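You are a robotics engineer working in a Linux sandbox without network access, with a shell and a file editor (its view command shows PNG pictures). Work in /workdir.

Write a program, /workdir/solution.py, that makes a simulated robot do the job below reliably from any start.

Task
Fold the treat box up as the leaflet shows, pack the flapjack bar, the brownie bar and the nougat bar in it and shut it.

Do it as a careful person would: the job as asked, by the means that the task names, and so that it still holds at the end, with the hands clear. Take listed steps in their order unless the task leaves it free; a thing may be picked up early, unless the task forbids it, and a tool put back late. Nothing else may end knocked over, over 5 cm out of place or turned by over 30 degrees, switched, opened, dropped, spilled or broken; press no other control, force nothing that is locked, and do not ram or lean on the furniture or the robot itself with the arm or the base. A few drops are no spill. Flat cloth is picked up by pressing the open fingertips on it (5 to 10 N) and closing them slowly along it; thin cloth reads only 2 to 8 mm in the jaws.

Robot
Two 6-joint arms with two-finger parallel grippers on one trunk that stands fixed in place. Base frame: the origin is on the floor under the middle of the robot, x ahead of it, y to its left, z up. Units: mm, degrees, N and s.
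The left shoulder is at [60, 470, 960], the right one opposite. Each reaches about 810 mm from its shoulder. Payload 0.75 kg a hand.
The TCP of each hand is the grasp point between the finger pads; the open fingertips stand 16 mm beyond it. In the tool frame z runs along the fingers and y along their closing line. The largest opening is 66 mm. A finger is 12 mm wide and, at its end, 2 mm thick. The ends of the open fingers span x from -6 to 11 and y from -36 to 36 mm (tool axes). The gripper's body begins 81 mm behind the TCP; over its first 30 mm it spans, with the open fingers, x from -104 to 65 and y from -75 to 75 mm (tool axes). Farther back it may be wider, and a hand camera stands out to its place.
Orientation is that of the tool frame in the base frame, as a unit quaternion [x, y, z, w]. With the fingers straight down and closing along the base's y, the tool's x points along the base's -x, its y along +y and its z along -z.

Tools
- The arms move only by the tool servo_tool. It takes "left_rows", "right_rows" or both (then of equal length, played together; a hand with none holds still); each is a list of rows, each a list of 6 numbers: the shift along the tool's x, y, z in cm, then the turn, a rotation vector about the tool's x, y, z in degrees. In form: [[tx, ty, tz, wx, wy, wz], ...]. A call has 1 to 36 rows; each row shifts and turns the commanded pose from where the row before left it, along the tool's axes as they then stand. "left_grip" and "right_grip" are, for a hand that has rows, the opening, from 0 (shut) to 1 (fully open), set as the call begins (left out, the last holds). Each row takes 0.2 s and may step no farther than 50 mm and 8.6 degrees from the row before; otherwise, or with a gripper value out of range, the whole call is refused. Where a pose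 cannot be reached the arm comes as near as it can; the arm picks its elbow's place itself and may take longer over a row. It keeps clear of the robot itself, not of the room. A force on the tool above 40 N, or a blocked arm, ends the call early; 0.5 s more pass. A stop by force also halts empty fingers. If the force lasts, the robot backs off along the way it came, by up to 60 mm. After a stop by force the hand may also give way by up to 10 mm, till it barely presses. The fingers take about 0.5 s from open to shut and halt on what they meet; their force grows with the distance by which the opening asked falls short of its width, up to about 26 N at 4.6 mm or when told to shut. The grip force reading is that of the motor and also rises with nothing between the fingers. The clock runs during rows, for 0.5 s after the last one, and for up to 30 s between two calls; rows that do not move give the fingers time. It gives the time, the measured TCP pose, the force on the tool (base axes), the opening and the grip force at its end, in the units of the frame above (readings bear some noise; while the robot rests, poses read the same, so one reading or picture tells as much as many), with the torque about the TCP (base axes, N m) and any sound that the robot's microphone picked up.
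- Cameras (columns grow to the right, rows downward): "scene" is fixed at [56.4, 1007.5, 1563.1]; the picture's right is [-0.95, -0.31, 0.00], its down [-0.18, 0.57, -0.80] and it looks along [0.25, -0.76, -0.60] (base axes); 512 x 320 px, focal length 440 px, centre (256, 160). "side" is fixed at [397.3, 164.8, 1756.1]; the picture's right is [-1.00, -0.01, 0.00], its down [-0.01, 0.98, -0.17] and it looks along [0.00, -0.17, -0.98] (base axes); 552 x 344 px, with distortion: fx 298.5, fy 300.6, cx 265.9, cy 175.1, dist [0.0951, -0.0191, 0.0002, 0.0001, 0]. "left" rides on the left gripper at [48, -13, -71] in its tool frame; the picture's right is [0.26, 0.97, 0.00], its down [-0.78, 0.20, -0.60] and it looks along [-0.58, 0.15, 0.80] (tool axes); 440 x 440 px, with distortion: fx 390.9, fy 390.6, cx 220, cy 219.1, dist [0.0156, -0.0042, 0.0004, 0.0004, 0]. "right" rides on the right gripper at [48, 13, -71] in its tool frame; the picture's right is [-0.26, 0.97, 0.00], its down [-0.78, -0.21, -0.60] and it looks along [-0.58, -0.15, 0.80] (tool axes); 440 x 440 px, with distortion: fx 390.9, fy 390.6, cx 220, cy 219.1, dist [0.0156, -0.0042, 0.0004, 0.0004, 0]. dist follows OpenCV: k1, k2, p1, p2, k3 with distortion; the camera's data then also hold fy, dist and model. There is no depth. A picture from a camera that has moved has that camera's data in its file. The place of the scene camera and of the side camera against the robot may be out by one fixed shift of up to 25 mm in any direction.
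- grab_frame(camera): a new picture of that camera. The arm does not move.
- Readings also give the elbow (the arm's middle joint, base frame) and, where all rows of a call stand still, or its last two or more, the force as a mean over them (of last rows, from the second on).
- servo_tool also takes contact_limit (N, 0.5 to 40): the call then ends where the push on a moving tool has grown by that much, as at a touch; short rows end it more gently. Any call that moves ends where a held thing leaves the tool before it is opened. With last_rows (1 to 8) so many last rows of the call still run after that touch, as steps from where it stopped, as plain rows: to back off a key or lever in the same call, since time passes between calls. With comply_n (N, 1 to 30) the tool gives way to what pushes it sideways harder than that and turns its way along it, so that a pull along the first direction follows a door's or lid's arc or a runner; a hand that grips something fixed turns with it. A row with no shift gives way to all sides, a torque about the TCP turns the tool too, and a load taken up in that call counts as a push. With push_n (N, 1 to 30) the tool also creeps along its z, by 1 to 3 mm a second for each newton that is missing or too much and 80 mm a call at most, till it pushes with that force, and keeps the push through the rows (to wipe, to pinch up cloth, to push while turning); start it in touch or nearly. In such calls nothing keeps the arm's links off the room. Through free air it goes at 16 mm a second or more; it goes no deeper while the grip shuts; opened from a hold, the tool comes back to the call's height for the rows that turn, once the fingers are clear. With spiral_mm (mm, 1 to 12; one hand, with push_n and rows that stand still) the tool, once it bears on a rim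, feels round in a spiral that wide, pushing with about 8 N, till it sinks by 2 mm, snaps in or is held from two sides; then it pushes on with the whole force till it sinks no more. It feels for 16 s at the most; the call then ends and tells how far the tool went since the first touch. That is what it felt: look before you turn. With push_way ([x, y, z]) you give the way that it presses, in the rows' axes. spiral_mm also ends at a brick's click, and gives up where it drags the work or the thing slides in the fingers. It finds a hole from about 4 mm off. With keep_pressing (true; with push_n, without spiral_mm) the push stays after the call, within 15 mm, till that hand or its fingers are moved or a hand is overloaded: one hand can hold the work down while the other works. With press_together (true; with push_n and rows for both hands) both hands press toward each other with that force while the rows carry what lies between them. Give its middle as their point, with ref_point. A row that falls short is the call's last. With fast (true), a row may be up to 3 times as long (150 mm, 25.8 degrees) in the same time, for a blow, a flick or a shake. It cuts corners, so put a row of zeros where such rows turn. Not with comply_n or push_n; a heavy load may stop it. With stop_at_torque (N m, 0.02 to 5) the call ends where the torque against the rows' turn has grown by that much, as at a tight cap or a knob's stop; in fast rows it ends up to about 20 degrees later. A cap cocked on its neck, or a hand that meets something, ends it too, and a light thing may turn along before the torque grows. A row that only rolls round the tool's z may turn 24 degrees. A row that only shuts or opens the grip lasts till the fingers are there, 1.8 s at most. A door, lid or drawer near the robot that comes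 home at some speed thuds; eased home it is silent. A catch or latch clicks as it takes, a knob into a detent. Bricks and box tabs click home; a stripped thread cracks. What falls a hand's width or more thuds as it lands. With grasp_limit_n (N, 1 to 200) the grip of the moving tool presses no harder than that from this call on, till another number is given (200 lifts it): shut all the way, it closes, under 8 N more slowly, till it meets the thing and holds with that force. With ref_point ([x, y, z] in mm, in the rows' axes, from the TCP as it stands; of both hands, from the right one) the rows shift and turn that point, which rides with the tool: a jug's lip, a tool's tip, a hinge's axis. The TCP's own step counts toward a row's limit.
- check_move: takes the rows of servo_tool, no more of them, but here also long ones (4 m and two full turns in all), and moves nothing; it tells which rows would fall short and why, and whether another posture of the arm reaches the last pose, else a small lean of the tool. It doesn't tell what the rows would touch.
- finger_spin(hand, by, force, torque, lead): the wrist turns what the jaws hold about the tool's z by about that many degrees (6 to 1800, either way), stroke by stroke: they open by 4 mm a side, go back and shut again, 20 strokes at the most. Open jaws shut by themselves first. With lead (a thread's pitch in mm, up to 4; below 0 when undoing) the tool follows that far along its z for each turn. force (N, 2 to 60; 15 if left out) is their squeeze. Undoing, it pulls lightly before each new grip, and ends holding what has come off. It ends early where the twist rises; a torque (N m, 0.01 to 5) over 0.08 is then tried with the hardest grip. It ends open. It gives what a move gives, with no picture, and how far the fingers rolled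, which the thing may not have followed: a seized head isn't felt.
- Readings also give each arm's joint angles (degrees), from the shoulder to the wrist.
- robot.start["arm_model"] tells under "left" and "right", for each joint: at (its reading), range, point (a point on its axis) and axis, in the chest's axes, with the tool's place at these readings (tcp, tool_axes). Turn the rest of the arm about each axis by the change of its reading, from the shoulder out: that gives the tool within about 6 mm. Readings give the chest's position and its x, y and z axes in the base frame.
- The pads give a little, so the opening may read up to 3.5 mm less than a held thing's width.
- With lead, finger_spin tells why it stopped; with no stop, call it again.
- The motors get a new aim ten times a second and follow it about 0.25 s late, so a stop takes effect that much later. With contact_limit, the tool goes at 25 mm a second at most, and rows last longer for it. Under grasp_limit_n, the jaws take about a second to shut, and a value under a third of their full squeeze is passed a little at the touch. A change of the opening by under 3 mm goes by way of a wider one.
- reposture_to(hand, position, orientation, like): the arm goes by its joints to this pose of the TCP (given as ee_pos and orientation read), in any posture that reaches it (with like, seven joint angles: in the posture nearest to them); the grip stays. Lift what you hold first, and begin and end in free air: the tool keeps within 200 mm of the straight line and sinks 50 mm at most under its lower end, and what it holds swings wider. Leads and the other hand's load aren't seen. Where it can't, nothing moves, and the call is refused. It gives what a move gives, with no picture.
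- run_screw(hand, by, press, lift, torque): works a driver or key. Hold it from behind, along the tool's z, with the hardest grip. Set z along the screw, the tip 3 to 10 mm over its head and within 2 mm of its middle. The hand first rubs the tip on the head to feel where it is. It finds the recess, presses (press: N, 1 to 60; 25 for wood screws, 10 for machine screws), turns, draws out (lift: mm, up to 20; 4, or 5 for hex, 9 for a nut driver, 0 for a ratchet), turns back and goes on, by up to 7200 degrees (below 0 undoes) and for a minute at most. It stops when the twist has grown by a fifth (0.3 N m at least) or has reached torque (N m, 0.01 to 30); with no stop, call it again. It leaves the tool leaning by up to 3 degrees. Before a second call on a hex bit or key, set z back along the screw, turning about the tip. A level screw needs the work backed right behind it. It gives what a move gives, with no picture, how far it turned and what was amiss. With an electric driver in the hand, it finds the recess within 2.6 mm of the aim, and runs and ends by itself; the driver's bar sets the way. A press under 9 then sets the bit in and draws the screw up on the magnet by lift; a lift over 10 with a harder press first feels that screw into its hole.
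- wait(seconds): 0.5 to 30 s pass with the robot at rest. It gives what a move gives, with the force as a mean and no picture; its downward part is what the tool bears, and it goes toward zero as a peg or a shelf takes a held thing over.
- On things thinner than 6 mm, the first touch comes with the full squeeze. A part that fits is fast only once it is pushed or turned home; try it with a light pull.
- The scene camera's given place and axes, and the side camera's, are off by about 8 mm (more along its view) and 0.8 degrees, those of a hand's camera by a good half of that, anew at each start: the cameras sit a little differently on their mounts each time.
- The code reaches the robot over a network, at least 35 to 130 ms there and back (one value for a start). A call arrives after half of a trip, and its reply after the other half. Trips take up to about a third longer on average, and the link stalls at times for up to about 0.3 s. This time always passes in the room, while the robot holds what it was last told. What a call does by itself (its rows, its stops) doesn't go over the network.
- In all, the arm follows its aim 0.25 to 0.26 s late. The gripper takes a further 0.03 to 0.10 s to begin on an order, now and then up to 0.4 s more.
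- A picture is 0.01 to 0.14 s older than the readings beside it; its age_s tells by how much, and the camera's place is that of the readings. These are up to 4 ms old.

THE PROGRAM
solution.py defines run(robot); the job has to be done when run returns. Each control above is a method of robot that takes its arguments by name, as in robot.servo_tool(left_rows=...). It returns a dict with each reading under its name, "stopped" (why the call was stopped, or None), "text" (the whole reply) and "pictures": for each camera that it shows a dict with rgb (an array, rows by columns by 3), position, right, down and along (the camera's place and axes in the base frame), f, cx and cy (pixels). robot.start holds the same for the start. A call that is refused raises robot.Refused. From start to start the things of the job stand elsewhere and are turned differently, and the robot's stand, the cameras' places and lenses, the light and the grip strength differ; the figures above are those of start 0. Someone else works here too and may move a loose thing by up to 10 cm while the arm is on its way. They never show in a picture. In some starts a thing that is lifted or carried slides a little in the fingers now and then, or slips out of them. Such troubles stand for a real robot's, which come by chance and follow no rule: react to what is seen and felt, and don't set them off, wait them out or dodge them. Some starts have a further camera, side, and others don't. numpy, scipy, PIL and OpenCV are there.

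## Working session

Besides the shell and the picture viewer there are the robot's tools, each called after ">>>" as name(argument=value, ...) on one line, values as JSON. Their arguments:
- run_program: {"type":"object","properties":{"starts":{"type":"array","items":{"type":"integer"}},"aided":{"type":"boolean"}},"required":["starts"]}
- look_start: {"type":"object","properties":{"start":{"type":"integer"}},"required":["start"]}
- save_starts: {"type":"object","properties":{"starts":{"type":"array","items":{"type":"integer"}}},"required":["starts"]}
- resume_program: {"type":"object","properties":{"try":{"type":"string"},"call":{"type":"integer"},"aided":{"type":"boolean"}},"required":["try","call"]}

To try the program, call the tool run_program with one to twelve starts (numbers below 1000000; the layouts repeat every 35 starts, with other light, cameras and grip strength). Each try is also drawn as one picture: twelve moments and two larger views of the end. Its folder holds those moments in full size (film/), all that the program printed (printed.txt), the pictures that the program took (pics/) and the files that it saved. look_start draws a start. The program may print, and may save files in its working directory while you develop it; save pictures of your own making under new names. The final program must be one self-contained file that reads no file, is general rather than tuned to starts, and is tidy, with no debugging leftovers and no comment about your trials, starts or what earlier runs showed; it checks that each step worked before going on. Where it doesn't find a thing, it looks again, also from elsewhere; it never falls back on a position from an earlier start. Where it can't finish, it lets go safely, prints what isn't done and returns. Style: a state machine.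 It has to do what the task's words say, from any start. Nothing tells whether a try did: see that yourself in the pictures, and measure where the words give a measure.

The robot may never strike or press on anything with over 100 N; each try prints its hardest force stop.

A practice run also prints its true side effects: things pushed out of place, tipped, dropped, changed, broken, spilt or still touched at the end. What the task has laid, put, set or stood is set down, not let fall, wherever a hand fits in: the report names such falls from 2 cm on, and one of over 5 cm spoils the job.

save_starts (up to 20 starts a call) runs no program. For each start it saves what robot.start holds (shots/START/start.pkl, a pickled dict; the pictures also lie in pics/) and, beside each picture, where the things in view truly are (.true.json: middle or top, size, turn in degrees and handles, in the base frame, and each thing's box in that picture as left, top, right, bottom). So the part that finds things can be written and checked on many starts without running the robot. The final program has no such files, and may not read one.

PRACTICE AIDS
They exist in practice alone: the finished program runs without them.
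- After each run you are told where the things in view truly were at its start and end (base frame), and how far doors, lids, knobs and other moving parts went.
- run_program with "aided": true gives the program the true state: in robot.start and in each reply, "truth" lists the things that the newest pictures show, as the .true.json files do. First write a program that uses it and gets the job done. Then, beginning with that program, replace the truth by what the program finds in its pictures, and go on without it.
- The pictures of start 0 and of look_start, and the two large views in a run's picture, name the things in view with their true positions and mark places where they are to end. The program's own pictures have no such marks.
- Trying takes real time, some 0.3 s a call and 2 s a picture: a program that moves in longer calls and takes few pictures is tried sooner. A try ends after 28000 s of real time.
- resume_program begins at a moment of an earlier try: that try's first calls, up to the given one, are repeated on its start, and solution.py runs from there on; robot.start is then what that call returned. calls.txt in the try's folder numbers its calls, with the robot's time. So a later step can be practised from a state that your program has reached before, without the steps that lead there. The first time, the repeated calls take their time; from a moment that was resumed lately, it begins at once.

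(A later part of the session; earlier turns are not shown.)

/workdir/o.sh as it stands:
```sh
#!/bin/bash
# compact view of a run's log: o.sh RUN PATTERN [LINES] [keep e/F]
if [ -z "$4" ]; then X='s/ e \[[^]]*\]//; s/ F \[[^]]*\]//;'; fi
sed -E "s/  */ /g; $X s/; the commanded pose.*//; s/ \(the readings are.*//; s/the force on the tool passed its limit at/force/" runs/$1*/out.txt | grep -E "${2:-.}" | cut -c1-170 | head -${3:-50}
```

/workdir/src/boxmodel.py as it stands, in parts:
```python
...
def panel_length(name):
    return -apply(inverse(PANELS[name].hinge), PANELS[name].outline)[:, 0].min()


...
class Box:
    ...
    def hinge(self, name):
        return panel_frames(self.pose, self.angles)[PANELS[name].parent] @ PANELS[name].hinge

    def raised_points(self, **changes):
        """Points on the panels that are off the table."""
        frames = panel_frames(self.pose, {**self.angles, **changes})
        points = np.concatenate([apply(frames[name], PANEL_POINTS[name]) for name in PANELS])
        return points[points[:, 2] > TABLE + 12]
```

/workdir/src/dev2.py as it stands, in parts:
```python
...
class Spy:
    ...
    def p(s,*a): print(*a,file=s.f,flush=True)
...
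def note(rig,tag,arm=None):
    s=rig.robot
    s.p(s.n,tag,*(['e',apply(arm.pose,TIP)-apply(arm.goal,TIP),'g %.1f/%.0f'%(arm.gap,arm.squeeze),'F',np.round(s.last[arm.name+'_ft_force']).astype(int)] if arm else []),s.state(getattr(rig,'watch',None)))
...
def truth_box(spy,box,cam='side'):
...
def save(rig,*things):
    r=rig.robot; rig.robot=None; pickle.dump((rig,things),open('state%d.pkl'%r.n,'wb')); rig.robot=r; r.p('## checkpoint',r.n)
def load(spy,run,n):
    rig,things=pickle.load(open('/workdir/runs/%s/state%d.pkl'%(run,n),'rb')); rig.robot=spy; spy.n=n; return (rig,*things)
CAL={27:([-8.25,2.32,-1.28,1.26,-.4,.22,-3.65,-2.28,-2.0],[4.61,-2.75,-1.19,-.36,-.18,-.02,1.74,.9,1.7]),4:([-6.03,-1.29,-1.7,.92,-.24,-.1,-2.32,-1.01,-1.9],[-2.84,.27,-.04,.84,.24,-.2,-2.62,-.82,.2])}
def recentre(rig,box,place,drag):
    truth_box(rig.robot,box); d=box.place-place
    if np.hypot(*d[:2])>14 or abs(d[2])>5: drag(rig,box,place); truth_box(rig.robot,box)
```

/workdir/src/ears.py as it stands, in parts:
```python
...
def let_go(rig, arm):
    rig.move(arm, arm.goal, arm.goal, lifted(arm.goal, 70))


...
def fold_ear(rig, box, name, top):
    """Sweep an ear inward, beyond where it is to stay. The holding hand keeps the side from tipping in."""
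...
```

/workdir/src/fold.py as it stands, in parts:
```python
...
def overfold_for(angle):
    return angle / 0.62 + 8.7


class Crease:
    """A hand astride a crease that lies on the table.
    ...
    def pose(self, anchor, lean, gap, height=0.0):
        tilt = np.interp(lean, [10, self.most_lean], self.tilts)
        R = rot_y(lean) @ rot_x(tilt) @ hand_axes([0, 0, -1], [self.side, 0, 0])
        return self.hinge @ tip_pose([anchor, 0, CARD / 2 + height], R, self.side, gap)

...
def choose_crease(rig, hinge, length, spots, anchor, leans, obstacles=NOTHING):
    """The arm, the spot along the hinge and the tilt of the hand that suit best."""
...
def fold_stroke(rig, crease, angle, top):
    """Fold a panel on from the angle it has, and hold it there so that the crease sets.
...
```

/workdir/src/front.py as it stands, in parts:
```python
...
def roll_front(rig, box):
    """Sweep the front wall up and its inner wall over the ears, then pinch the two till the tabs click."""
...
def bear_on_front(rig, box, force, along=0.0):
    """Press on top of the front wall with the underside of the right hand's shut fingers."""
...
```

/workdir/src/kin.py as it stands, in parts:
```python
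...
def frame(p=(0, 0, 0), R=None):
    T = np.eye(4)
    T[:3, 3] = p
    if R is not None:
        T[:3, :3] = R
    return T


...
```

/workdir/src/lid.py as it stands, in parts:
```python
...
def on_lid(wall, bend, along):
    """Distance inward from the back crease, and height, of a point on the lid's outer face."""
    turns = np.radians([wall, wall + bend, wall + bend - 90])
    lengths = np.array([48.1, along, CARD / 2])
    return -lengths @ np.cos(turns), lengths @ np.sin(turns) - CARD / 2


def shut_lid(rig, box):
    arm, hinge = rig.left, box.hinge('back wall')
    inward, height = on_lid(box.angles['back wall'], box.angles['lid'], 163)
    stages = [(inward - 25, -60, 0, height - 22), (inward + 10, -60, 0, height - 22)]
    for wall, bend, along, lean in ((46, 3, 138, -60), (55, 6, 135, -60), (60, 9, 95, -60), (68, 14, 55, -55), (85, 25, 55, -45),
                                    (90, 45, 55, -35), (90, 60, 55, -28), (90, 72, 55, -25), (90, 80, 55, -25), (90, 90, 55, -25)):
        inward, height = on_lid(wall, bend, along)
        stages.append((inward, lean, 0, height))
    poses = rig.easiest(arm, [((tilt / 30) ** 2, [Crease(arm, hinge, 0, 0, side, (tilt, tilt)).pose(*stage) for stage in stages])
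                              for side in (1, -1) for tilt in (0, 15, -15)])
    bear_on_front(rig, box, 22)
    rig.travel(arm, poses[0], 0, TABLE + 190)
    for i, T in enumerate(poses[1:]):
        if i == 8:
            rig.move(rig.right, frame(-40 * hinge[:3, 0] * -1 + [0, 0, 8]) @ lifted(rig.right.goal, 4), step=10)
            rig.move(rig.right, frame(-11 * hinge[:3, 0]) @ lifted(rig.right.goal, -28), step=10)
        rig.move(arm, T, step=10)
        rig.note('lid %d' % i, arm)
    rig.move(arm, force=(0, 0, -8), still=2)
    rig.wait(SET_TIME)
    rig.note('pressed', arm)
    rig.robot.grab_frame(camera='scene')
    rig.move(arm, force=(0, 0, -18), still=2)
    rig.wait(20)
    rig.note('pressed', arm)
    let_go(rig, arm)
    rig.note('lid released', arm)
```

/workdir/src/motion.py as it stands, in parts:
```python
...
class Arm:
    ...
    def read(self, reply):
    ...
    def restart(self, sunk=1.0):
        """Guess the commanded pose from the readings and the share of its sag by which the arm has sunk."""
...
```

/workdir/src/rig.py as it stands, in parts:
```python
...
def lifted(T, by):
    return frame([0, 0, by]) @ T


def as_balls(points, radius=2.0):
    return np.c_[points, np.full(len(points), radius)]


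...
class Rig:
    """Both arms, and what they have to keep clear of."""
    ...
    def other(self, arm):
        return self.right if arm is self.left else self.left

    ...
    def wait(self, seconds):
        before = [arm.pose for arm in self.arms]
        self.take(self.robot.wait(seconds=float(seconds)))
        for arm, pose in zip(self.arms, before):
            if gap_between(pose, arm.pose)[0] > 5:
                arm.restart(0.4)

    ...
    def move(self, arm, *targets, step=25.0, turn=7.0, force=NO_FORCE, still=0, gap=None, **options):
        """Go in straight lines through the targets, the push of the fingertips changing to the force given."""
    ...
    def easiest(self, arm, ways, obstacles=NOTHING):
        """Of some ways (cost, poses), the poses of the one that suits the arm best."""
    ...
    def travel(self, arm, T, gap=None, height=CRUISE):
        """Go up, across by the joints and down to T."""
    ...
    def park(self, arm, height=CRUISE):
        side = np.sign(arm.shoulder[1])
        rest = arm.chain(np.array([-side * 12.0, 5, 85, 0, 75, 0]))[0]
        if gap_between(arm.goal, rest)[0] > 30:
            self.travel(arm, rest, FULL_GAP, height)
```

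View /workdir/tmp/a.png

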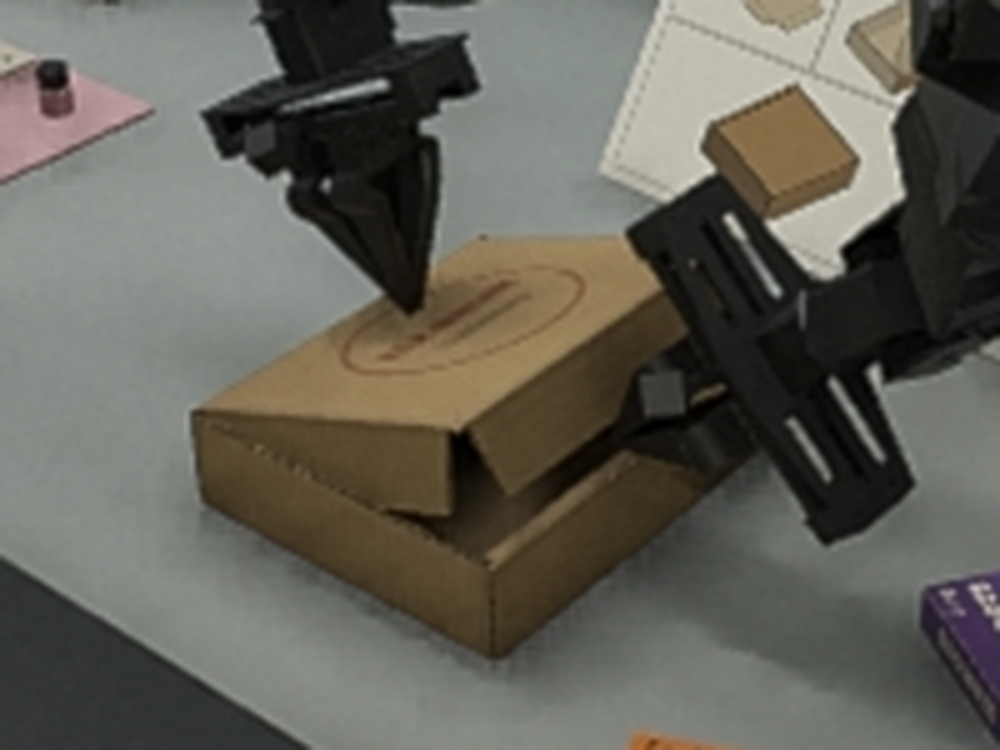

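```bash
cd /workdir && python - <<'E'
import re
s=open('src/lid.py').read()
s=s.replace("""            rig.move(rig.right, frame(-40 * hinge[:3, 0] * -1 + [0, 0, 8]) @ lifted(rig.right.goal, 4), step=10)
            rig.move(rig.right, frame(-11 * hinge[:3, 0]) @ lifted(rig.right.goal, -28), step=10)
""","""            rig.move(rig.right)
            rig.move(rig.right, lifted(rig.right.goal, 12), step=10)
            rig.move(rig.right, frame(60 * hinge[:3, 0] + [0, 0, 10]) @ rig.right.goal, step=10)
""")
s=s.replace("rig.wait(20)","rig.wait(5)")
open('src/lid.py','w').write(s)
E
cat > solution.py <<'E'
import sys; sys.path.insert(0,'/workdir/src')
from lid import *
from dev2 import *
def run(robot):
    spy=Spy(robot); rig,box=load(spy,'044_start27',574)
    rig.watch=['back wall','lid','lid flap','left lid wing','right lid wing','left back ear','right back ear']
    shut_lid(rig,box)
    rig.move(rig.right,lifted(rig.right.goal,40))
    for a in rig.arms: rig.park(a,TABLE+200)
    truth_box(spy,box);rig.note('end');save(rig,box)
E
```

```text
(no output)
```

>>> resume_program(try="044_start27", call=574, aided=true)

```text
start 27: the program ran to its end; ended at 1150 s after 30 calls; force stops 1, the hardest at 40 N; side effects: none; picture: runs/045_start27/film.png
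truly, at the start (base frame, mm): treat box middle [447.0, 51.0, 741.0], turned 0.0 degrees; flapjack bar middle [320.0, -190.0, 750.0], turned -71.0 degrees; treat box inside top [447.0, 52.0, 743.0], turned 0.0 degrees; brownie bar middle [450.0, -221.0, 750.0], turned -124.0 degrees; nougat bar middle [565.0, -273.0, 749.0], turned -108.0 degrees; treat box left side middle [326.0, 51.0, 741.0], turned to 0.0 degrees (shut 90.0, open 0.0); treat box left front ear middle [325.0, -61.0, 741.0], turned to -0.0 degrees (shut 90.0, open 0.0); treat box front wall middle [446.0, -60.0, 741.0], turned to -0.0 degrees (shut 90.0, open 0.0); treat box wall top middle [446.0, -88.0, 741.0], turned to -0.0 degrees (shut 90.0, open 0.0); treat box left back ear middle [327.0, 161.0, 741.0], turned to 0.0 degrees (shut 90.0, open 0.0); treat box inner wall middle [446.0, -114.0, 741.0], turned to 0.0 degrees (shut 90.0, open 0.0); treat box back wall middle [447.0, 161.0, 741.0], turned to -0.0 degrees (shut 90.0, open 0.0); treat box right side middle [567.0, 50.0, 741.0], turned to 0.0 degrees (shut 90.0, open 0.0); treat box right front ear middle [566.0, -63.0, 741.0], turned to -0.0 degrees (shut 90.0, open 0.0); treat box left lid wing middle [337.0, 271.0, 741.0], turned to 0.0 degrees (shut 90.0, open 0.0); treat box right back ear middle [568.0, 160.0, 741.0], turned to 0.0 degrees (shut 90.0, open 0.0)
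truly, at the end (base frame, mm): treat box middle [426.0, 1.0, 741.0], turned 1.0 degrees; flapjack bar middle [317.0, -192.0, 750.0], turned -68.0 degrees; treat box inside top [426.0, 3.0, 743.0], turned 1.0 degrees; brownie bar middle [450.0, -221.0, 750.0], turned -124.0 degrees; nougat bar middle [565.0, -273.0, 749.0], turned -108.0 degrees; thumb screw middle [465.0, 465.0, 763.0], turned 90.0 degrees; thumb screw middle [525.0, 465.0, 763.0], turned 90.0 degrees; treat box lid flap middle [425.0, 75.0, 942.0], turned to 77.5 degrees (shut 90.0, open 0.0); treat box lid middle [425.0, 106.0, 860.0], turned to 47.0 degrees (shut 90.0, open 0.0); parts pad middle [465.0, 540.0, 750.0], turned -90.0 degrees; treat box right lid wing middle [517.0, 88.0, 860.0], turned to 91.5 degrees (shut 90.0, open 0.0); camera cover middle [493.0, 570.0, 755.0], turned -90.0 degrees; face plate middle [390.0, 570.0, 761.0], turned -90.0 degrees; treat box left lid wing middle [333.0, 86.0, 860.0], turned to 91.0 degrees (shut 90.0, open 0.0); treat box wall top middle [428.0, -83.0, 789.0], turned to 93.4 degrees (shut 90.0, open 0.0); treat box back wall middle [425.0, 103.0, 760.0], turned to 51.3 degrees (shut 90.0, open 0.0)
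truly, parts that move: treat box left side turns from 90 (shut) to 0 (open) degrees: 0 at the start, 0 to 89.6 on the way, 89.6 at the end; treat box left front ear turns from 90 (shut) to 0 (open) degrees: -0 at the start, -0 to -0 on the way, -0 at the end; treat box front wall turns from 90 (shut) to 0 (open) degrees: -0 at the start, -0 to 90.5 on the way, 89.4 at the end; treat box wall top turns from 90 (shut) to 0 (open) degrees: -0 at the start, -0 to 93.4 on the way, 93.4 at the end; treat box left back ear turns from 90 (shut) to 0 (open) degrees: 0 at the start, 0 to 90.1 on the way, 88.3 at the end; treat box inner wall turns from 90 (shut) to 0 (open) degrees: 0 at the start, 0 to 93.7 on the way, 85.8 at the end; treat box back wall turns from 90 (shut) to 0 (open) degrees: -0 at the start, -0.1 to 90.6 on the way, 51.3 at the end; treat box right side turns from 90 (shut) to 0 (open) degrees: 0 at the start, 0 to 90.6 on the way, 90.6 at the end
```

```bash
cd /workdir && ./o.sh 045 "." 40 1 | tail -16
```

```text
580 lid 1 e [-0.1 -0.4 -1.2] g 0.0/22 F [-1 2 -5] [422, 55] 1 tilt1 LB=88 RB=88 lid=6 LW=91 RW=92 flap=89
581 lid 2 e [ 1. 2.1 -0.6] g 0.0/22 F [ 0 1 -5] [422, 55] 1 tilt1 LB=88 RB=88 lid=8 LW=91 RW=92 flap=89
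582 lid 3 e [ 0.2 2.2 -2.4] g 0.0/21 F [-6 3 2] [422, 55] 1 tilt1 RB=88 B=58 lid=8 LW=91 RW=92 flap=89
583 lid 4 e [ 1.6 2.5 -3.7] g 0.0/22 F [-6 4 2] [422, 55] 1 tilt1 LB=88 RB=88 B=68 lid=8 LW=91 RW=92 flap=89
584 lid 5 e [ 2.5 3.4 -2.7] g 0.0/22 F [-6 7 3] [422, 55] 1 tilt1 LB=90 RB=90 B=90 lid=12 LW=91 RW=92 flap=89
585 lid 6 e [ 2.8 3.7 -2.5] g 0.0/22 F [-7 8 3] [422, 55] 1 tilt1 LB=90 RB=90 B=91 lid=44 LW=91 RW=92 flap=89
586 lid 7 e [ 4.2 4.2 -1.8] g 0.0/22 F [-7 7 1] [422, 55] 1 LB=90 RB=90 B=90 lid=59 LW=91 RW=92 flap=89
590 lid 8 e [ 3.2 -0.2 1.8] g 0.0/22 F [-6 5 4] [421, 49] 0 LB=90 RB=90 B=90 lid=67 LW=91 RW=92 flap=85
591 lid 9 e [ 3.3 -0.4 2.6] g 0.0/22 F [-5 6 6] [421, 49] 0 LB=90 RB=90 B=90 lid=76 LW=91 RW=92 flap=85
592 lid 10 e [ 5.6 -3.3 12.3] g 0.0/22 F [-6 8 13] [424, 45] 1 LB=90 RB=90 B=90 lid=75 LW=91 RW=92 flap=85
594 pressed e [ 6.5 -4.5 12. ] g 0.0/21 F [-5 6 19] [425, 44] 1 LB=90 RB=90 B=90 lid=76 LW=91 RW=92 flap=84
 !! 597 ['stopped (left hand): force 40 N
597 pressed e [0. 0. 0.] g 0.0/22 F [ 1 0 -1] [424, 45] 1 LB=90 RB=90 B=90 lid=83 LW=91 RW=92 flap=58
598 lid released e [ 0.4 -2.1 8.1] g 0.0/22 F [-1 0 -4] [426, 2] 1 RB=88 B=59 lid=52 LW=91 RW=92 flap=77
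604 end [426, 1] 1 B=51 lid=47 LW=91 RW=92 flap=78
## checkpoint 604
```

```bash
cd /workdir && python - <<'E'
s=open('src/lid.py').read()
i=s.index('def shut_lid')
s=s[:i]+'''def shut_lid(rig, box):
    arm, hinge = rig.left, box.hinge('back wall')
    inward, height = on_lid(box.angles['back wall'], box.angles['lid'], 163)
    stages = [(inward - 25, -60, 0, height - 22), (inward + 10, -60, 0, height - 22)]
    for wall, bend, along, lean in ((46, 3, 138, -60), (55, 6, 135, -60), (60, 9, 95, -60), (68, 14, 55, -55), (85, 25, 55, -45),
                                    (90, 45, 55, -35), (90, 60, 55, -28), (90, 79, 55, -25), (90, 85, 55, -25), (90, 92, 55, -25)):
        inward, height = on_lid(wall, bend, along)
        stages.append((inward, lean, 0, height))
    poses = rig.easiest(arm, [((tilt / 30) ** 2, [Crease(arm, hinge, 0, 0, side, (tilt, tilt)).pose(*stage) for stage in stages])
                              for side in (1, -1) for tilt in (0, 15, -15)])
    bear_on_front(rig, box, 22)
    bearing = rig.right.goal
    rig.travel(arm, poses[0], 0, TABLE + 190)
    rig.move(arm, *poses[1:-4], step=10)
    rig.note('lid up', arm)
    rig.move(rig.right)
    rig.move(rig.right, lifted(bearing, 16), frame(55 * hinge[:3, 0] + [0, 0, 22]) @ bearing, step=10)
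    rig.note('right out', arm)
    rig.move(arm, *poses[-4:-2], step=6)
    rig.note('landed', arm)
    rig.move(rig.right, frame(8 * hinge[:3, 0] + [0, 0, 20]) @ bearing, step=6)
    rig.note('tucked', rig.right)
    rig.move(arm, poses[-2], step=6)
    rig.note('lower', arm)
    rig.robot.grab_frame(camera='scene')
    rig.move(rig.right, frame(55 * hinge[:3, 0] + [0, 0, 22]) @ bearing, step=10)
    rig.note('right out', arm)
    rig.move(arm, poses[-1], step=6)
    rig.note('shut', arm)
    rig.move(arm, force=(0, 0, -8), still=2)
    rig.wait(SET_TIME)
    rig.note('pressed', arm)
    rig.robot.grab_frame(camera='scene')
'''
open('src/lid.py','w').write(s)
E
cat > solution.py <<'E'
import sys; sys.path.insert(0,'/workdir/src')
from lid import *
from dev2 import *
def run(robot):
    spy=Spy(robot); rig,box=load(spy,'044_start27',574)
    rig.watch=['back wall','lid','lid flap','left lid wing','right lid wing','left back ear','right back ear']
    shut_lid(rig,box); save(rig,box)
    let_go(rig, rig.left)
    rig.note('lid released', rig.left)
    rig.wait(10);rig.note('later')
    rig.move(rig.right,lifted(rig.right.goal,40))
    for a in rig.arms: rig.park(a,TABLE+200)
    truth_box(spy,box);rig.note('end');save(rig,box)
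E
```

```text
(no output)
```

>>> resume_program(try="044_start27", call=574, aided=true)

```text
start 27: the program ran to its end; ended at 1154 s after 25 calls; force stops 0; side effects: none; picture: runs/046_start27/film.png
truly, at the start (base frame, mm): treat box middle [447.0, 51.0, 741.0], turned 0.0 degrees; flapjack bar middle [320.0, -190.0, 750.0], turned -71.0 degrees; treat box inside top [447.0, 52.0, 743.0], turned 0.0 degrees; brownie bar middle [450.0, -221.0, 750.0], turned -124.0 degrees; nougat bar middle [565.0, -273.0, 749.0], turned -108.0 degrees; treat box left side middle [326.0, 51.0, 741.0], turned to 0.0 degrees (shut 90.0, open 0.0); treat box left front ear middle [325.0, -61.0, 741.0], turned to -0.0 degrees (shut 90.0, open 0.0); treat box front wall middle [446.0, -60.0, 741.0], turned to -0.0 degrees (shut 90.0, open 0.0); treat box wall top middle [446.0, -88.0, 741.0], turned to -0.0 degrees (shut 90.0, open 0.0); treat box left back ear middle [327.0, 161.0, 741.0], turned to 0.0 degrees (shut 90.0, open 0.0); treat box inner wall middle [446.0, -114.0, 741.0], turned to 0.0 degrees (shut 90.0, open 0.0); treat box back wall middle [447.0, 161.0, 741.0], turned to -0.0 degrees (shut 90.0, open 0.0); treat box right side middle [567.0, 50.0, 741.0], turned to 0.0 degrees (shut 90.0, open 0.0); treat box right front ear middle [566.0, -63.0, 741.0], turned to -0.0 degrees (shut 90.0, open 0.0); treat box left lid wing middle [337.0, 271.0, 741.0], turned to 0.0 degrees (shut 90.0, open 0.0); treat box right back ear middle [568.0, 160.0, 741.0], turned to 0.0 degrees (shut 90.0, open 0.0)
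truly, at the end (base frame, mm): treat box middle [426.0, -76.0, 741.0], turned -3.0 degrees; flapjack bar middle [316.0, -193.0, 750.0], turned -66.0 degrees; treat box inside top [426.0, -74.0, 743.0], turned -3.0 degrees; brownie bar middle [450.0, -221.0, 750.0], turned -124.0 degrees; nougat bar middle [565.0, -273.0, 749.0], turned -108.0 degrees; treat box lid flap middle [436.0, 124.0, 918.0], turned to 88.9 degrees (shut 90.0, open 0.0); thumb screw middle [465.0, 465.0, 763.0], turned 90.0 degrees; thumb screw middle [525.0, 465.0, 763.0], turned 90.0 degrees; treat box wall top middle [421.0, -159.0, 789.0], turned to 92.7 degrees (shut 90.0, open 0.0); parts pad middle [465.0, 540.0, 750.0], turned -90.0 degrees; camera cover middle [493.0, 570.0, 755.0], turned -90.0 degrees; treat box lid middle [435.0, 94.0, 839.0], turned to 16.3 degrees (shut 90.0, open 0.0); face plate middle [390.0, 570.0, 761.0], turned -90.0 degrees; treat box front wall middle [421.0, -163.0, 766.0], turned to 89.4 degrees (shut 90.0, open 0.0); treat box right lid wing middle [525.0, 76.0, 852.0], turned to 91.5 degrees (shut 90.0, open 0.0); treat box inner wall middle [422.0, -155.0, 766.0], turned to 86.5 degrees (shut 90.0, open 0.0)
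truly, parts that move: treat box left side turns from 90 (shut) to 0 (open) degrees: 0 at the start, 0 to 89.5 on the way, 89.5 at the end; treat box left front ear turns from 90 (shut) to 0 (open) degrees: -0 at the start, -0 to -0 on the way, -0 at the end; treat box front wall turns from 90 (shut) to 0 (open) degrees: -0 at the start, -0 to 90 on the way, 89.4 at the end; treat box wall top turns from 90 (shut) to 0 (open) degrees: -0 at the start, -0 to 92.7 on the way, 92.7 at the end; treat box left back ear turns from 90 (shut) to 0 (open) degrees: 0 at the start, 0 to 90.1 on the way, 88.1 at the end; treat box inner wall turns from 90 (shut) to 0 (open) degrees: 0 at the start, 0 to 93.7 on the way, 86.5 at the end; treat box back wall turns from 90 (shut) to 0 (open) degrees: -0 at the start, -0 to 90.5 on the way, 39.3 at the end; treat box right side turns from 90 (shut) to 0 (open) degrees: 0 at the start, 0 to 90.6 on the way, 90.6 at the end
```

```bash
cd /workdir && ./o.sh 046 "." 40 1 | tail -16
```

```text
580 lid up e [ 3.4 5.6 -1.8] g 0.0/22 F [-6 9 3] [422, 55] 1 LB=90 RB=90 B=90 lid=41 LW=91 RW=92 flap=89
582 right out e [ 0.8 0.6 -1.4] g 0.0/21 F [-5 4 1] [417, -41] -2 RB=88 B=60 lid=22 LW=91 RW=92 flap=89
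583 landed e [ 0.2 1. -2.2] g 0.0/22 F [-7 6 1] [419, -57] -2 LB=88 RB=88 B=64 lid=23 LW=91 RW=92
584 tucked e [ 0.6 -1. -0.8] g 0.0/22 F [-5 -5 3] [419, -57] -2 LB=88 RB=88 B=64 lid=23 LW=91 RW=92
585 lower e [ 1.8 -0.3 -1.8] g 0.0/22 F [-5 4 2] [420, -60] -2 LB=88 RB=88 B=64 lid=23 LW=91 RW=92
587 right out e [ 1.7 -0.6 -2.1] g 0.0/22 F [-4 4 2] [420, -60] -2 LB=88 RB=88 B=64 lid=23 LW=91 RW=92
588 shut e [ 1.9 -0.5 0.5] g 0.0/22 F [-1 0 3] [420, -62] -2 LB=88 RB=88 B=63 lid=22 LW=91 RW=92
590 pressed e [ -2.7 2.4 -10.5] g 0.0/22 F [-1 1 1] [420, -63] -2 LB=88 RB=88 B=62 lid=22 LW=91 RW=92
## checkpoint 591
592 lid released e [-0.6 -0.5 -1.6] g 0.0/22 F [ 0 2 -5] [425, -74] -3 LB=88 B=53 lid=19 LW=91 RW=92 flap=89
593 later [425, -74] -3 LB=88 B=54 lid=19 LW=91 RW=92 flap=89
599 end [426, -76] -3 lid=16 RW=92 flap=89
## checkpoint 599
```

```bash
cd /workdir && python - <<'E'
s=open('src/lid.py').read()
s=s.replace("poses[1:-4]","poses[1:-3]").replace("*poses[-4:-2]","poses[-3]")
s=s.replace("lifted(bearing, 16), frame(55","frame(8 * hinge[:3, 0] + [0, 0, 12]) @ bearing, frame(55")
open('src/lid.py','w').write(s)
E
```

```text
(no output)
```

>>> resume_program(try="044_start27", call=574, aided=true)

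```text
start 27: the program ran to its end; ended at 1154 s after 25 calls; force stops 0; side effects: none; picture: runs/047_start27/film.png
truly, at the start (base frame, mm): treat box middle [447.0, 51.0, 741.0], turned 0.0 degrees; flapjack bar middle [320.0, -190.0, 750.0], turned -71.0 degrees; treat box inside top [447.0, 52.0, 743.0], turned 0.0 degrees; brownie bar middle [450.0, -221.0, 750.0], turned -124.0 degrees; nougat bar middle [565.0, -273.0, 749.0], turned -108.0 degrees; treat box left side middle [326.0, 51.0, 741.0], turned to 0.0 degrees (shut 90.0, open 0.0); treat box left front ear middle [325.0, -61.0, 741.0], turned to -0.0 degrees (shut 90.0, open 0.0); treat box front wall middle [446.0, -60.0, 741.0], turned to -0.0 degrees (shut 90.0, open 0.0); treat box wall top middle [446.0, -88.0, 741.0], turned to -0.0 degrees (shut 90.0, open 0.0); treat box left back ear middle [327.0, 161.0, 741.0], turned to 0.0 degrees (shut 90.0, open 0.0); treat box inner wall middle [446.0, -114.0, 741.0], turned to 0.0 degrees (shut 90.0, open 0.0); treat box back wall middle [447.0, 161.0, 741.0], turned to -0.0 degrees (shut 90.0, open 0.0); treat box right side middle [567.0, 50.0, 741.0], turned to 0.0 degrees (shut 90.0, open 0.0); treat box right front ear middle [566.0, -63.0, 741.0], turned to -0.0 degrees (shut 90.0, open 0.0); treat box left lid wing middle [337.0, 271.0, 741.0], turned to 0.0 degrees (shut 90.0, open 0.0); treat box right back ear middle [568.0, 160.0, 741.0], turned to 0.0 degrees (shut 90.0, open 0.0)
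truly, at the end (base frame, mm): treat box middle [418.0, 27.0, 741.0], turned 0.0 degrees; flapjack bar middle [317.0, -192.0, 750.0], turned -68.0 degrees; treat box inside top [418.0, 29.0, 743.0], turned 0.0 degrees; brownie bar middle [450.0, -221.0, 750.0], turned -124.0 degrees; nougat bar middle [565.0, -273.0, 749.0], turned -108.0 degrees; thumb screw middle [465.0, 465.0, 763.0], turned 90.0 degrees; thumb screw middle [525.0, 465.0, 763.0], turned 90.0 degrees; treat box lid middle [418.0, 114.0, 856.0], turned to 57.2 degrees (shut 90.0, open 0.0); treat box lid flap middle [418.0, 67.0, 924.0], turned to 95.2 degrees (shut 90.0, open 0.0); treat box right lid wing middle [509.0, 96.0, 853.0], turned to 91.5 degrees (shut 90.0, open 0.0); parts pad middle [465.0, 540.0, 750.0], turned -90.0 degrees; camera cover middle [493.0, 570.0, 755.0], turned -90.0 degrees; face plate middle [390.0, 570.0, 761.0], turned -90.0 degrees; treat box left lid wing middle [326.0, 95.0, 853.0], turned to 90.9 degrees (shut 90.0, open 0.0); treat box back wall middle [418.0, 128.0, 761.0], turned to 53.5 degrees (shut 90.0, open 0.0); treat box right back ear middle [487.0, 112.0, 765.0], turned to 87.9 degrees (shut 90.0, open 0.0)
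truly, parts that move: treat box left side turns from 90 (shut) to 0 (open) degrees: 0 at the start, 0 to 89.5 on the way, 89.5 at the end; treat box left front ear turns from 90 (shut) to 0 (open) degrees: -0 at the start, -0 to -0 on the way, -0 at the end; treat box front wall turns from 90 (shut) to 0 (open) degrees: -0 at the start, -0 to 89.9 on the way, 89.4 at the end; treat box wall top turns from 90 (shut) to 0 (open) degrees: -0 at the start, -0 to 92.8 on the way, 92.7 at the end; treat box left back ear turns from 90 (shut) to 0 (open) degrees: 0 at the start, 0 to 90.1 on the way, 88.1 at the end; treat box inner wall turns from 90 (shut) to 0 (open) degrees: 0 at the start, 0 to 93.7 on the way, 86.4 at the end; treat box back wall turns from 90 (shut) to 0 (open) degrees: -0 at the start, -0 to 90.5 on the way, 53.5 at the end; treat box right side turns from 90 (shut) to 0 (open) degrees: 0 at the start, 0 to 90.6 on the way, 90.6 at the end
```

```bash
cd /workdir && ./o.sh 047 "." 40 1 | tail -16
```

```text
580 lid up e [ 3.6 5.5 -1.3] g 0.0/22 F [-6 10 3] [422, 55] 1 LB=90 RB=90 B=90 lid=58 LW=91 RW=92 flap=89
582 right out e [ 1.6 1.3 -0.5] g 0.0/22 F [-4 5 3] [420, 50] 0 LB=90 RB=90 B=90 lid=56 LW=91 RW=92 flap=89
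583 landed e [1.6 0.5 1.3] g 0.0/22 F [-6 7 5] [420, 49] 0 LB=90 RB=90 B=90 lid=75 LW=91 RW=92 flap=89
584 tucked e [ 3.9 -4.3 -2.3] g 0.0/22 F [-7 -8 3] [420, 49] 0 LB=90 RB=90 B=90 lid=76 LW=91 RW=92 flap=118
585 lower e [ 3. -0.5 5.2] g 0.0/22 F [-8 9 11] [421, 47] 0 LB=90 RB=90 B=90 lid=78 LW=91 RW=92 flap=124
587 right out e [ 3.3 -1.9 0.9] g 0.0/22 F [-5 4 4] [422, 47] 0 LB=90 RB=90 B=90 lid=83 LW=91 RW=92 flap=96
588 shut e [ 2.6 -1.3 1.9] g 0.0/22 F [-1 1 5] [421, 48] 0 LB=90 RB=90 B=90 lid=90 LW=91 RW=92 flap=96
590 pressed e [ 2.6 -1.6 0.3] g 0.0/21 F [ 2 0 11] [421, 48] 0 LB=90 RB=90 B=90 lid=92 LW=91 RW=92 flap=96
## checkpoint 591
592 lid released e [ 0.7 -0.1 -1.4] g 0.0/22 F [ 1 2 -4] [418, 30] 0 LB=88 RB=88 B=67 lid=58 LW=91 RW=92 flap=95
593 later [418, 29] 0 LB=88 RB=88 B=66 lid=58 LW=91 RW=92 flap=95
599 end [418, 27] 0 B=54 lid=57 LW=91 RW=92 flap=95
## checkpoint 599
```

```bash
cd /workdir && cat runs/024_start4/solution.py; cat runs/034_start27/solution.py; cat runs/043_start27/solution.py; ./o.sh 024_start27 "released|held" 60 | head -44
```

```text
import sys; sys.path.insert(0,'/workdir/src')
from ears import *
from dev2 import *
def run(robot):
    spy=Spy(robot); rig=Rig(spy); box=Box(); truth_box(spy,box,None)
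    s=27 if box.place[0]>440 else 4
    for a,c in zip(rig.arms,CAL[s]): a.errors[:9]=c; a.restart()
    for a in rig.arms: rig.park(a)
    P=np.array([385,80,0.]) if s==4 else np.array([410,62,0.])
    for name,spots,want in [('right side',(0,60,-60),87),('right lid wing',(0,30),93),('left side',(0,60,-60),87),('left lid wing',(0,),93),('lid flap',(0,50,-50),93)]:
        rig.watch=[name]
        for k in range(5):
            recentre(rig,box,P,drag_box); a=box.angles[name]
            if a>=want-5: break
            c=choose_crease(rig,box.hinge(name),panel_length(name),spots,15 if a<40 else 30,(0,25,50))
            rig.park(rig.other(c.arm))
            spy.p('==',name,c.arm.name,c.along,c.side,c.tilts)
            fold_stroke(rig,c,a,overfold_for(want)+5)
    rig.park(c.arm); save(rig,box); rig.watch=None
    for name in ('left back ear','right back ear','left front ear','right front ear'):
        truth_box(spy,box); t=time.time()
        fold_ear(rig,box,name,overfold_for(88)+6)
        for a in rig.arms: rig.park(a)
    save(rig,box)
import sys; sys.path.insert(0,'/workdir/src')
from front import *
from dev2 import *
def run(robot):
    spy=Spy(robot); rig,box=load(spy,'032_start27',482)
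    P=np.array([410,62,0.])
    for name,spots,want in [('right side',(0,30,-30),94),('left side',(0,30,-30),94)]:
        rig.watch=[name]
        truth_box(spy,box); a=box.angles[name]
        c=choose_crease(rig,box.hinge(name),panel_length(name),spots,38,(5,25,40),as_balls(box.raised_points()))
        rig.park(rig.other(c.arm))
        spy.p('==',name,c.arm.name,c.along,c.side,c.tilts,plan_stroke(c,a,95))
        fold_stroke(rig,c,a,95)
    rig.park(c.arm)
    truth_box(spy,box); save(rig,box)
    rig.watch=['front wall','wall top','inner wall','left side','right side','left front ear','right front ear']
    roll_front(rig,box)
    for a in rig.arms: rig.park(a)
    save(rig,box)
import sys; sys.path.insert(0,'/workdir/src')
from front import *
from dev2 import *
def run(robot):
    spy=Spy(robot); rig,box=load(spy,'040_start27',548)
    rig.watch=['front wall','wall top','inner wall','left side','right side','left front ear','right front ear']
    arm=rig.right; hinge=box.hinge('front wall')
    T,=rig.easiest(arm,[(abs(t)/30,[Crease(arm,hinge,0,0,sd,(t,t)).pose(24,-45,0,43)]) for sd in (1,-1) for t in (0,15,-15)])
    rig.travel(arm,lifted(T,20),0); rig.note('over',arm)
    rig.move(arm,T,step=5); rig.note('on',arm)
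    for f in (8,16,24):
        rig.move(arm,force=(0,0,-f),still=3); rig.note('press %d'%f,arm)
    spy.p(list(spy.last.keys())); spy.p(spy.last['text'][-300:])
    let_go(rig,arm); rig.note('off',arm)
    spy.grab_frame(camera='right')
    arm=rig.left
    rig.park(rig.right)
    rig.travel(arm,*rig.easiest(arm,[(0,[tip_pose(apply(box.pose,[0,0,70]),leaning(h,60,0))]) for h in (-80,-65)]),66)
    spy.grab_frame(camera='left')
    for a in rig.arms: rig.park(a)
    truth_box(spy,box);save(rig,box)
29 released g 66.1/0 [410, 58] 0 R=18
43 released g 65.9/0 [406, 59] 1 R=44
62 released g 55.3/0 [404, 59] 2 R=84
78 released g 66.1/0 [400, 59] 3 RW=6
93 released g 65.2/0 [394, 59] 4 RW=20
121 released g 65.9/0 [407, 61] 1 RW=64
139 released g 63.2/0 [396, 60] 3 RW=92
170 released g 66.1/0 [414, 60] 1 L=20
184 released g 65.2/0 [415, 61] 1 L=48
204 released g 58.3/0 [422, 57] 1 L=85
220 released g 65.5/0 [429, 57] 1 LW=28
248 released g 65.9/0 [425, 53] -4 LW=60
281 released g 55.8/0 [424, 59] -1 LW=91
310 released g 66.1/0 [415, 57] 0 flap=26
325 released g 65.9/0 [414, 55] 0 flap=64
344 released g 62.6/0 [417, 48] 0 flap=96
366 ear held g 0.0/22 [415, 58] 1 L=77 R=82 LF=-8 RF=-4 LB=149 LW=91
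369 ear released g 0.0/22 [414, 56] 1 L=77 R=82 LF=-8 RF=-4 LB=87 LW=91
379 ear held g 0.0/23 [415, 57] 1 L=77 R=77 LF=-8 RF=-4 LB=87 RB=150 RW=92
382 ear released g 0.0/23 [414, 56] 1 L=77 R=76 RF=-4 LB=87 RB=88 RW=92
391 ear held g 0.0/24 [414, 55] 1 L=77 R=76 LF=149 RF=-4 LB=87 RB=88
394 ear released g 0.0/24 [413, 57] 1 L=77 R=76 LF=87 RF=-4 LB=87 RB=88 LW=91
404 ear held g 0.0/23 [413, 57] 1 L=77 R=74 LF=87 RF=153 LB=87 RB=88
407 ear released g 0.0/23 [412, 58] 1 L=77 R=74 LF=87 RF=89 LB=87 RB=88 RW=92
```

```bash
cd /workdir && cat > solution.py <<'E'
import sys; sys.path.insert(0,'/workdir/src')
from lid import *
from dev2 import *
def run(robot):
    spy=Spy(robot); rig=Rig(spy); box=Box(); truth_box(spy,box,None)
    s=27
    for a,c in zip(rig.arms,CAL[s]): a.errors[:9]=c; a.restart()
    for a in rig.arms: rig.park(a)
    P=np.array([410,62,0.])
    def panels(todo):
      for name,spots,want in todo:
        rig.watch=[name]
        for k in range(5):
            recentre(rig,box,P,drag_box); a=box.angles[name]
            if a>=want-5: break
            c=choose_crease(rig,box.hinge(name),panel_length(name),spots,15 if a<40 else 30,(0,25,50),as_balls(box.raised_points()))
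            rig.park(rig.other(c.arm))
            spy.p('==',name,c.arm.name,c.along,c.side,c.tilts)
            fold_stroke(rig,c,a,overfold_for(want)+5)
      rig.park(c.arm); save(rig,box); rig.watch=None
    panels([('right side',(0,60,-60),87),('left side',(0,60,-60),87)])
    for name in ('left back ear','right back ear','left front ear','right front ear'):
        truth_box(spy,box)
        fold_ear(rig,box,name,overfold_for(88)+(6 if 'back' in name else 0))
        for a in rig.arms: rig.park(a)
    save(rig,box)
    for name in ('right side','left side'):
        rig.watch=[name]
        truth_box(spy,box); a=box.angles[name]
        c=choose_crease(rig,box.hinge(name),panel_length(name),(0,30,-30),38,(5,25,40),as_balls(box.raised_points()))
        rig.park(rig.other(c.arm))
        fold_stroke(rig,c,a,95)
    rig.park(c.arm)
    recentre(rig,box,P,drag_box); save(rig,box)
    rig.watch=['front wall','wall top','inner wall','left side','right side','left front ear','right front ear']
    roll_front(rig,box)
    rig.park(rig.left); truth_box(spy,box)
    bear_on_front(rig,box,22); let_go(rig,rig.right); rig.note('clicked')
    for a in rig.arms: rig.park(a)
    truth_box(spy,box); save(rig,box)
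    panels([('right lid wing',(0,30),93),('left lid wing',(0,),93),('lid flap',(0,50,-50),55)])
E
```

```text
(no output)
```

>>> run_program(starts=[27], aided=true)

```text
start 27: the program ran to its end; ended at 975 s after 521 calls; force stops 0; side effects: none; picture: runs/048_start27/film.png
truly, at the start (base frame, mm): treat box middle [447.0, 51.0, 741.0], turned 0.0 degrees; flapjack bar middle [320.0, -190.0, 750.0], turned -71.0 degrees; treat box inside top [447.0, 52.0, 743.0], turned 0.0 degrees; brownie bar middle [450.0, -221.0, 750.0], turned -124.0 degrees; nougat bar middle [565.0, -273.0, 749.0], turned -108.0 degrees; treat box left side middle [326.0, 51.0, 741.0], turned to 0.0 degrees (shut 90.0, open 0.0); treat box left front ear middle [325.0, -61.0, 741.0], turned to -0.0 degrees (shut 90.0, open 0.0); treat box front wall middle [446.0, -60.0, 741.0], turned to -0.0 degrees (shut 90.0, open 0.0); treat box wall top middle [446.0, -88.0, 741.0], turned to -0.0 degrees (shut 90.0, open 0.0); treat box left back ear middle [327.0, 161.0, 741.0], turned to 0.0 degrees (shut 90.0, open 0.0); treat box inner wall middle [446.0, -114.0, 741.0], turned to 0.0 degrees (shut 90.0, open 0.0); treat box back wall middle [447.0, 161.0, 741.0], turned to -0.0 degrees (shut 90.0, open 0.0); treat box right side middle [567.0, 50.0, 741.0], turned to 0.0 degrees (shut 90.0, open 0.0); treat box right front ear middle [566.0, -63.0, 741.0], turned to -0.0 degrees (shut 90.0, open 0.0); treat box left lid wing middle [337.0, 271.0, 741.0], turned to 0.0 degrees (shut 90.0, open 0.0); treat box right back ear middle [568.0, 160.0, 741.0], turned to 0.0 degrees (shut 90.0, open 0.0)
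truly, at the end (base frame, mm): treat box middle [414.0, 60.0, 742.0], turned 0.0 degrees; flapjack bar middle [321.0, -193.0, 750.0], turned -71.0 degrees; treat box inside top [414.0, 61.0, 743.0], turned 0.0 degrees; brownie bar middle [450.0, -221.0, 750.0], turned -124.0 degrees; nougat bar middle [565.0, -273.0, 749.0], turned -108.0 degrees; treat box inner wall middle [415.0, -34.0, 791.0], turned to 62.3 degrees (shut 90.0, open 0.0); treat box left side middle [316.0, 59.0, 766.0], turned to 86.0 degrees (shut 90.0, open 0.0); treat box front wall middle [415.0, -43.0, 760.0], turned to 49.5 degrees (shut 90.0, open 0.0); treat box wall top middle [415.0, -57.0, 782.0], turned to 52.1 degrees (shut 90.0, open 0.0); treat box left front ear middle [346.0, -26.0, 767.0], turned to 85.2 degrees (shut 90.0, open 0.0); treat box right side middle [512.0, 60.0, 766.0], turned to 87.3 degrees (shut 90.0, open 0.0); treat box left back ear middle [342.0, 144.0, 767.0], turned to 85.8 degrees (shut 90.0, open 0.0); treat box right back ear middle [484.0, 144.0, 767.0], turned to 88.4 degrees (shut 90.0, open 0.0); treat box back wall middle [414.0, 170.0, 741.0], turned to -0.0 degrees (shut 90.0, open 0.0); treat box lid middle [413.0, 276.0, 741.0], turned to 0.0 degrees (shut 90.0, open 0.0); treat box left lid wing middle [321.0, 278.0, 760.0], turned to 90.3 degrees (shut 90.0, open 0.0)
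truly, parts that move: treat box left side turns from 90 (shut) to 0 (open) degrees: 0 at the start, 0 to 146.8 on the way, 86 at the end; treat box left front ear turns from 90 (shut) to 0 (open) degrees: -0 at the start, -27.9 to 147.4 on the way, 85.2 at the end; treat box front wall turns from 90 (shut) to 0 (open) degrees: -0 at the start, -0 to 90.5 on the way, 49.5 at the end; treat box wall top turns from 90 (shut) to 0 (open) degrees: -0 at the start, -0 to 97.4 on the way, 52.1 at the end; treat box left back ear turns from 90 (shut) to 0 (open) degrees: 0 at the start, -27.9 to 148.3 on the way, 85.8 at the end; treat box inner wall turns from 90 (shut) to 0 (open) degrees: 0 at the start, 0 to 110 on the way, 62.3 at the end; treat box back wall turns from 90 (shut) to 0 (open) degrees: -0 at the start, -0.8 to 0.3 on the way, -0 at the end; treat box right side turns from 90 (shut) to 0 (open) degrees: 0 at the start, 0 to 149.5 on the way, 87.3 at the end
```

```bash
cd /workdir && ./o.sh 048 "released|click|check|!!|rock 5|dragged" 60
```

```text
12 dragged [415, 58] -1 
30 released g 65.5/0 [408, 58] -1 R=10
45 released g 64.4/0 [400, 60] 1 R=32
61 released g 65.7/0 [396, 59] 1 R=62
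72 dragged [412, 63] 1 
94 released g 64.4/0 [410, 64] 1 R=88
111 released g 65.9/0 [417, 62] 1 L=20
124 released g 65.9/0 [429, 64] 1 L=48
135 dragged [410, 61] 0 
158 released g 59.9/0 [414, 61] 0 L=86
## checkpoint 161
171 ear released g 0.0/24 [412, 59] 0 L=78 R=87 LF=-11 RF=-16 LB=87
184 ear released g 0.0/23 [412, 58] 0 L=78 R=79 RF=-16 LB=87 RB=89
197 ear released g 0.0/23 [411, 59] 0 L=77 R=79 LF=86 RF=-16 LB=86 RB=89
210 ear released g 0.0/23 [410, 59] 0 L=77 R=78 LF=86 RF=88 LB=86 RB=89
## checkpoint 213
225 released g 65.7/0 [407, 58] 0 R=88
236 released g 66.1/0 [410, 57] 0 L=87
## checkpoint 239
265 rock 5 g 9.0/30 [412, 58] 0 L=88 R=90 LF=90 RF=90 F=90 T=70 I=110
269 front released g 29.9/0 [411, 59] 0 L=88 R=89 LF=90 RF=90 F=90 T=70 I=108
275 clicked [412, 59] 0 L=88 R=89 LF=90 RF=90 F=90 T=70 I=108
## checkpoint 277
292 released g 66.1/0 [409, 57] 2 RW=7
 !! 303 ['stopped in row 3 (left hand): the held thing left the tool
306 released g 65.5/0 [399, 53] 4 RW=42
328 released g 49.1/0 [391, 47] 7 RW=74
340 dragged [413, 59] 2 RW=74
362 released g 58.0/0 [409, 56] 3 RW=94
379 released g 66.1/0 [418, 53] 3 LW=27
395 released g 66.1/0 [424, 50] 2 LW=66
406 dragged [412, 59] 1 LW=66
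428 released g 60.8/0 [426, 54] -2 LW=71
439 dragged [415, 61] 0 LW=70
461 released g 59.9/0 [425, 59] -1 LW=90
472 dragged [415, 60] -1 LW=90
491 released g 65.7/0 [415, 51] -1 flap=26
507 released g 65.5/0 [417, 48] -1 flap=62
518 dragged [414, 60] 0 flap=62
## checkpoint 521
```

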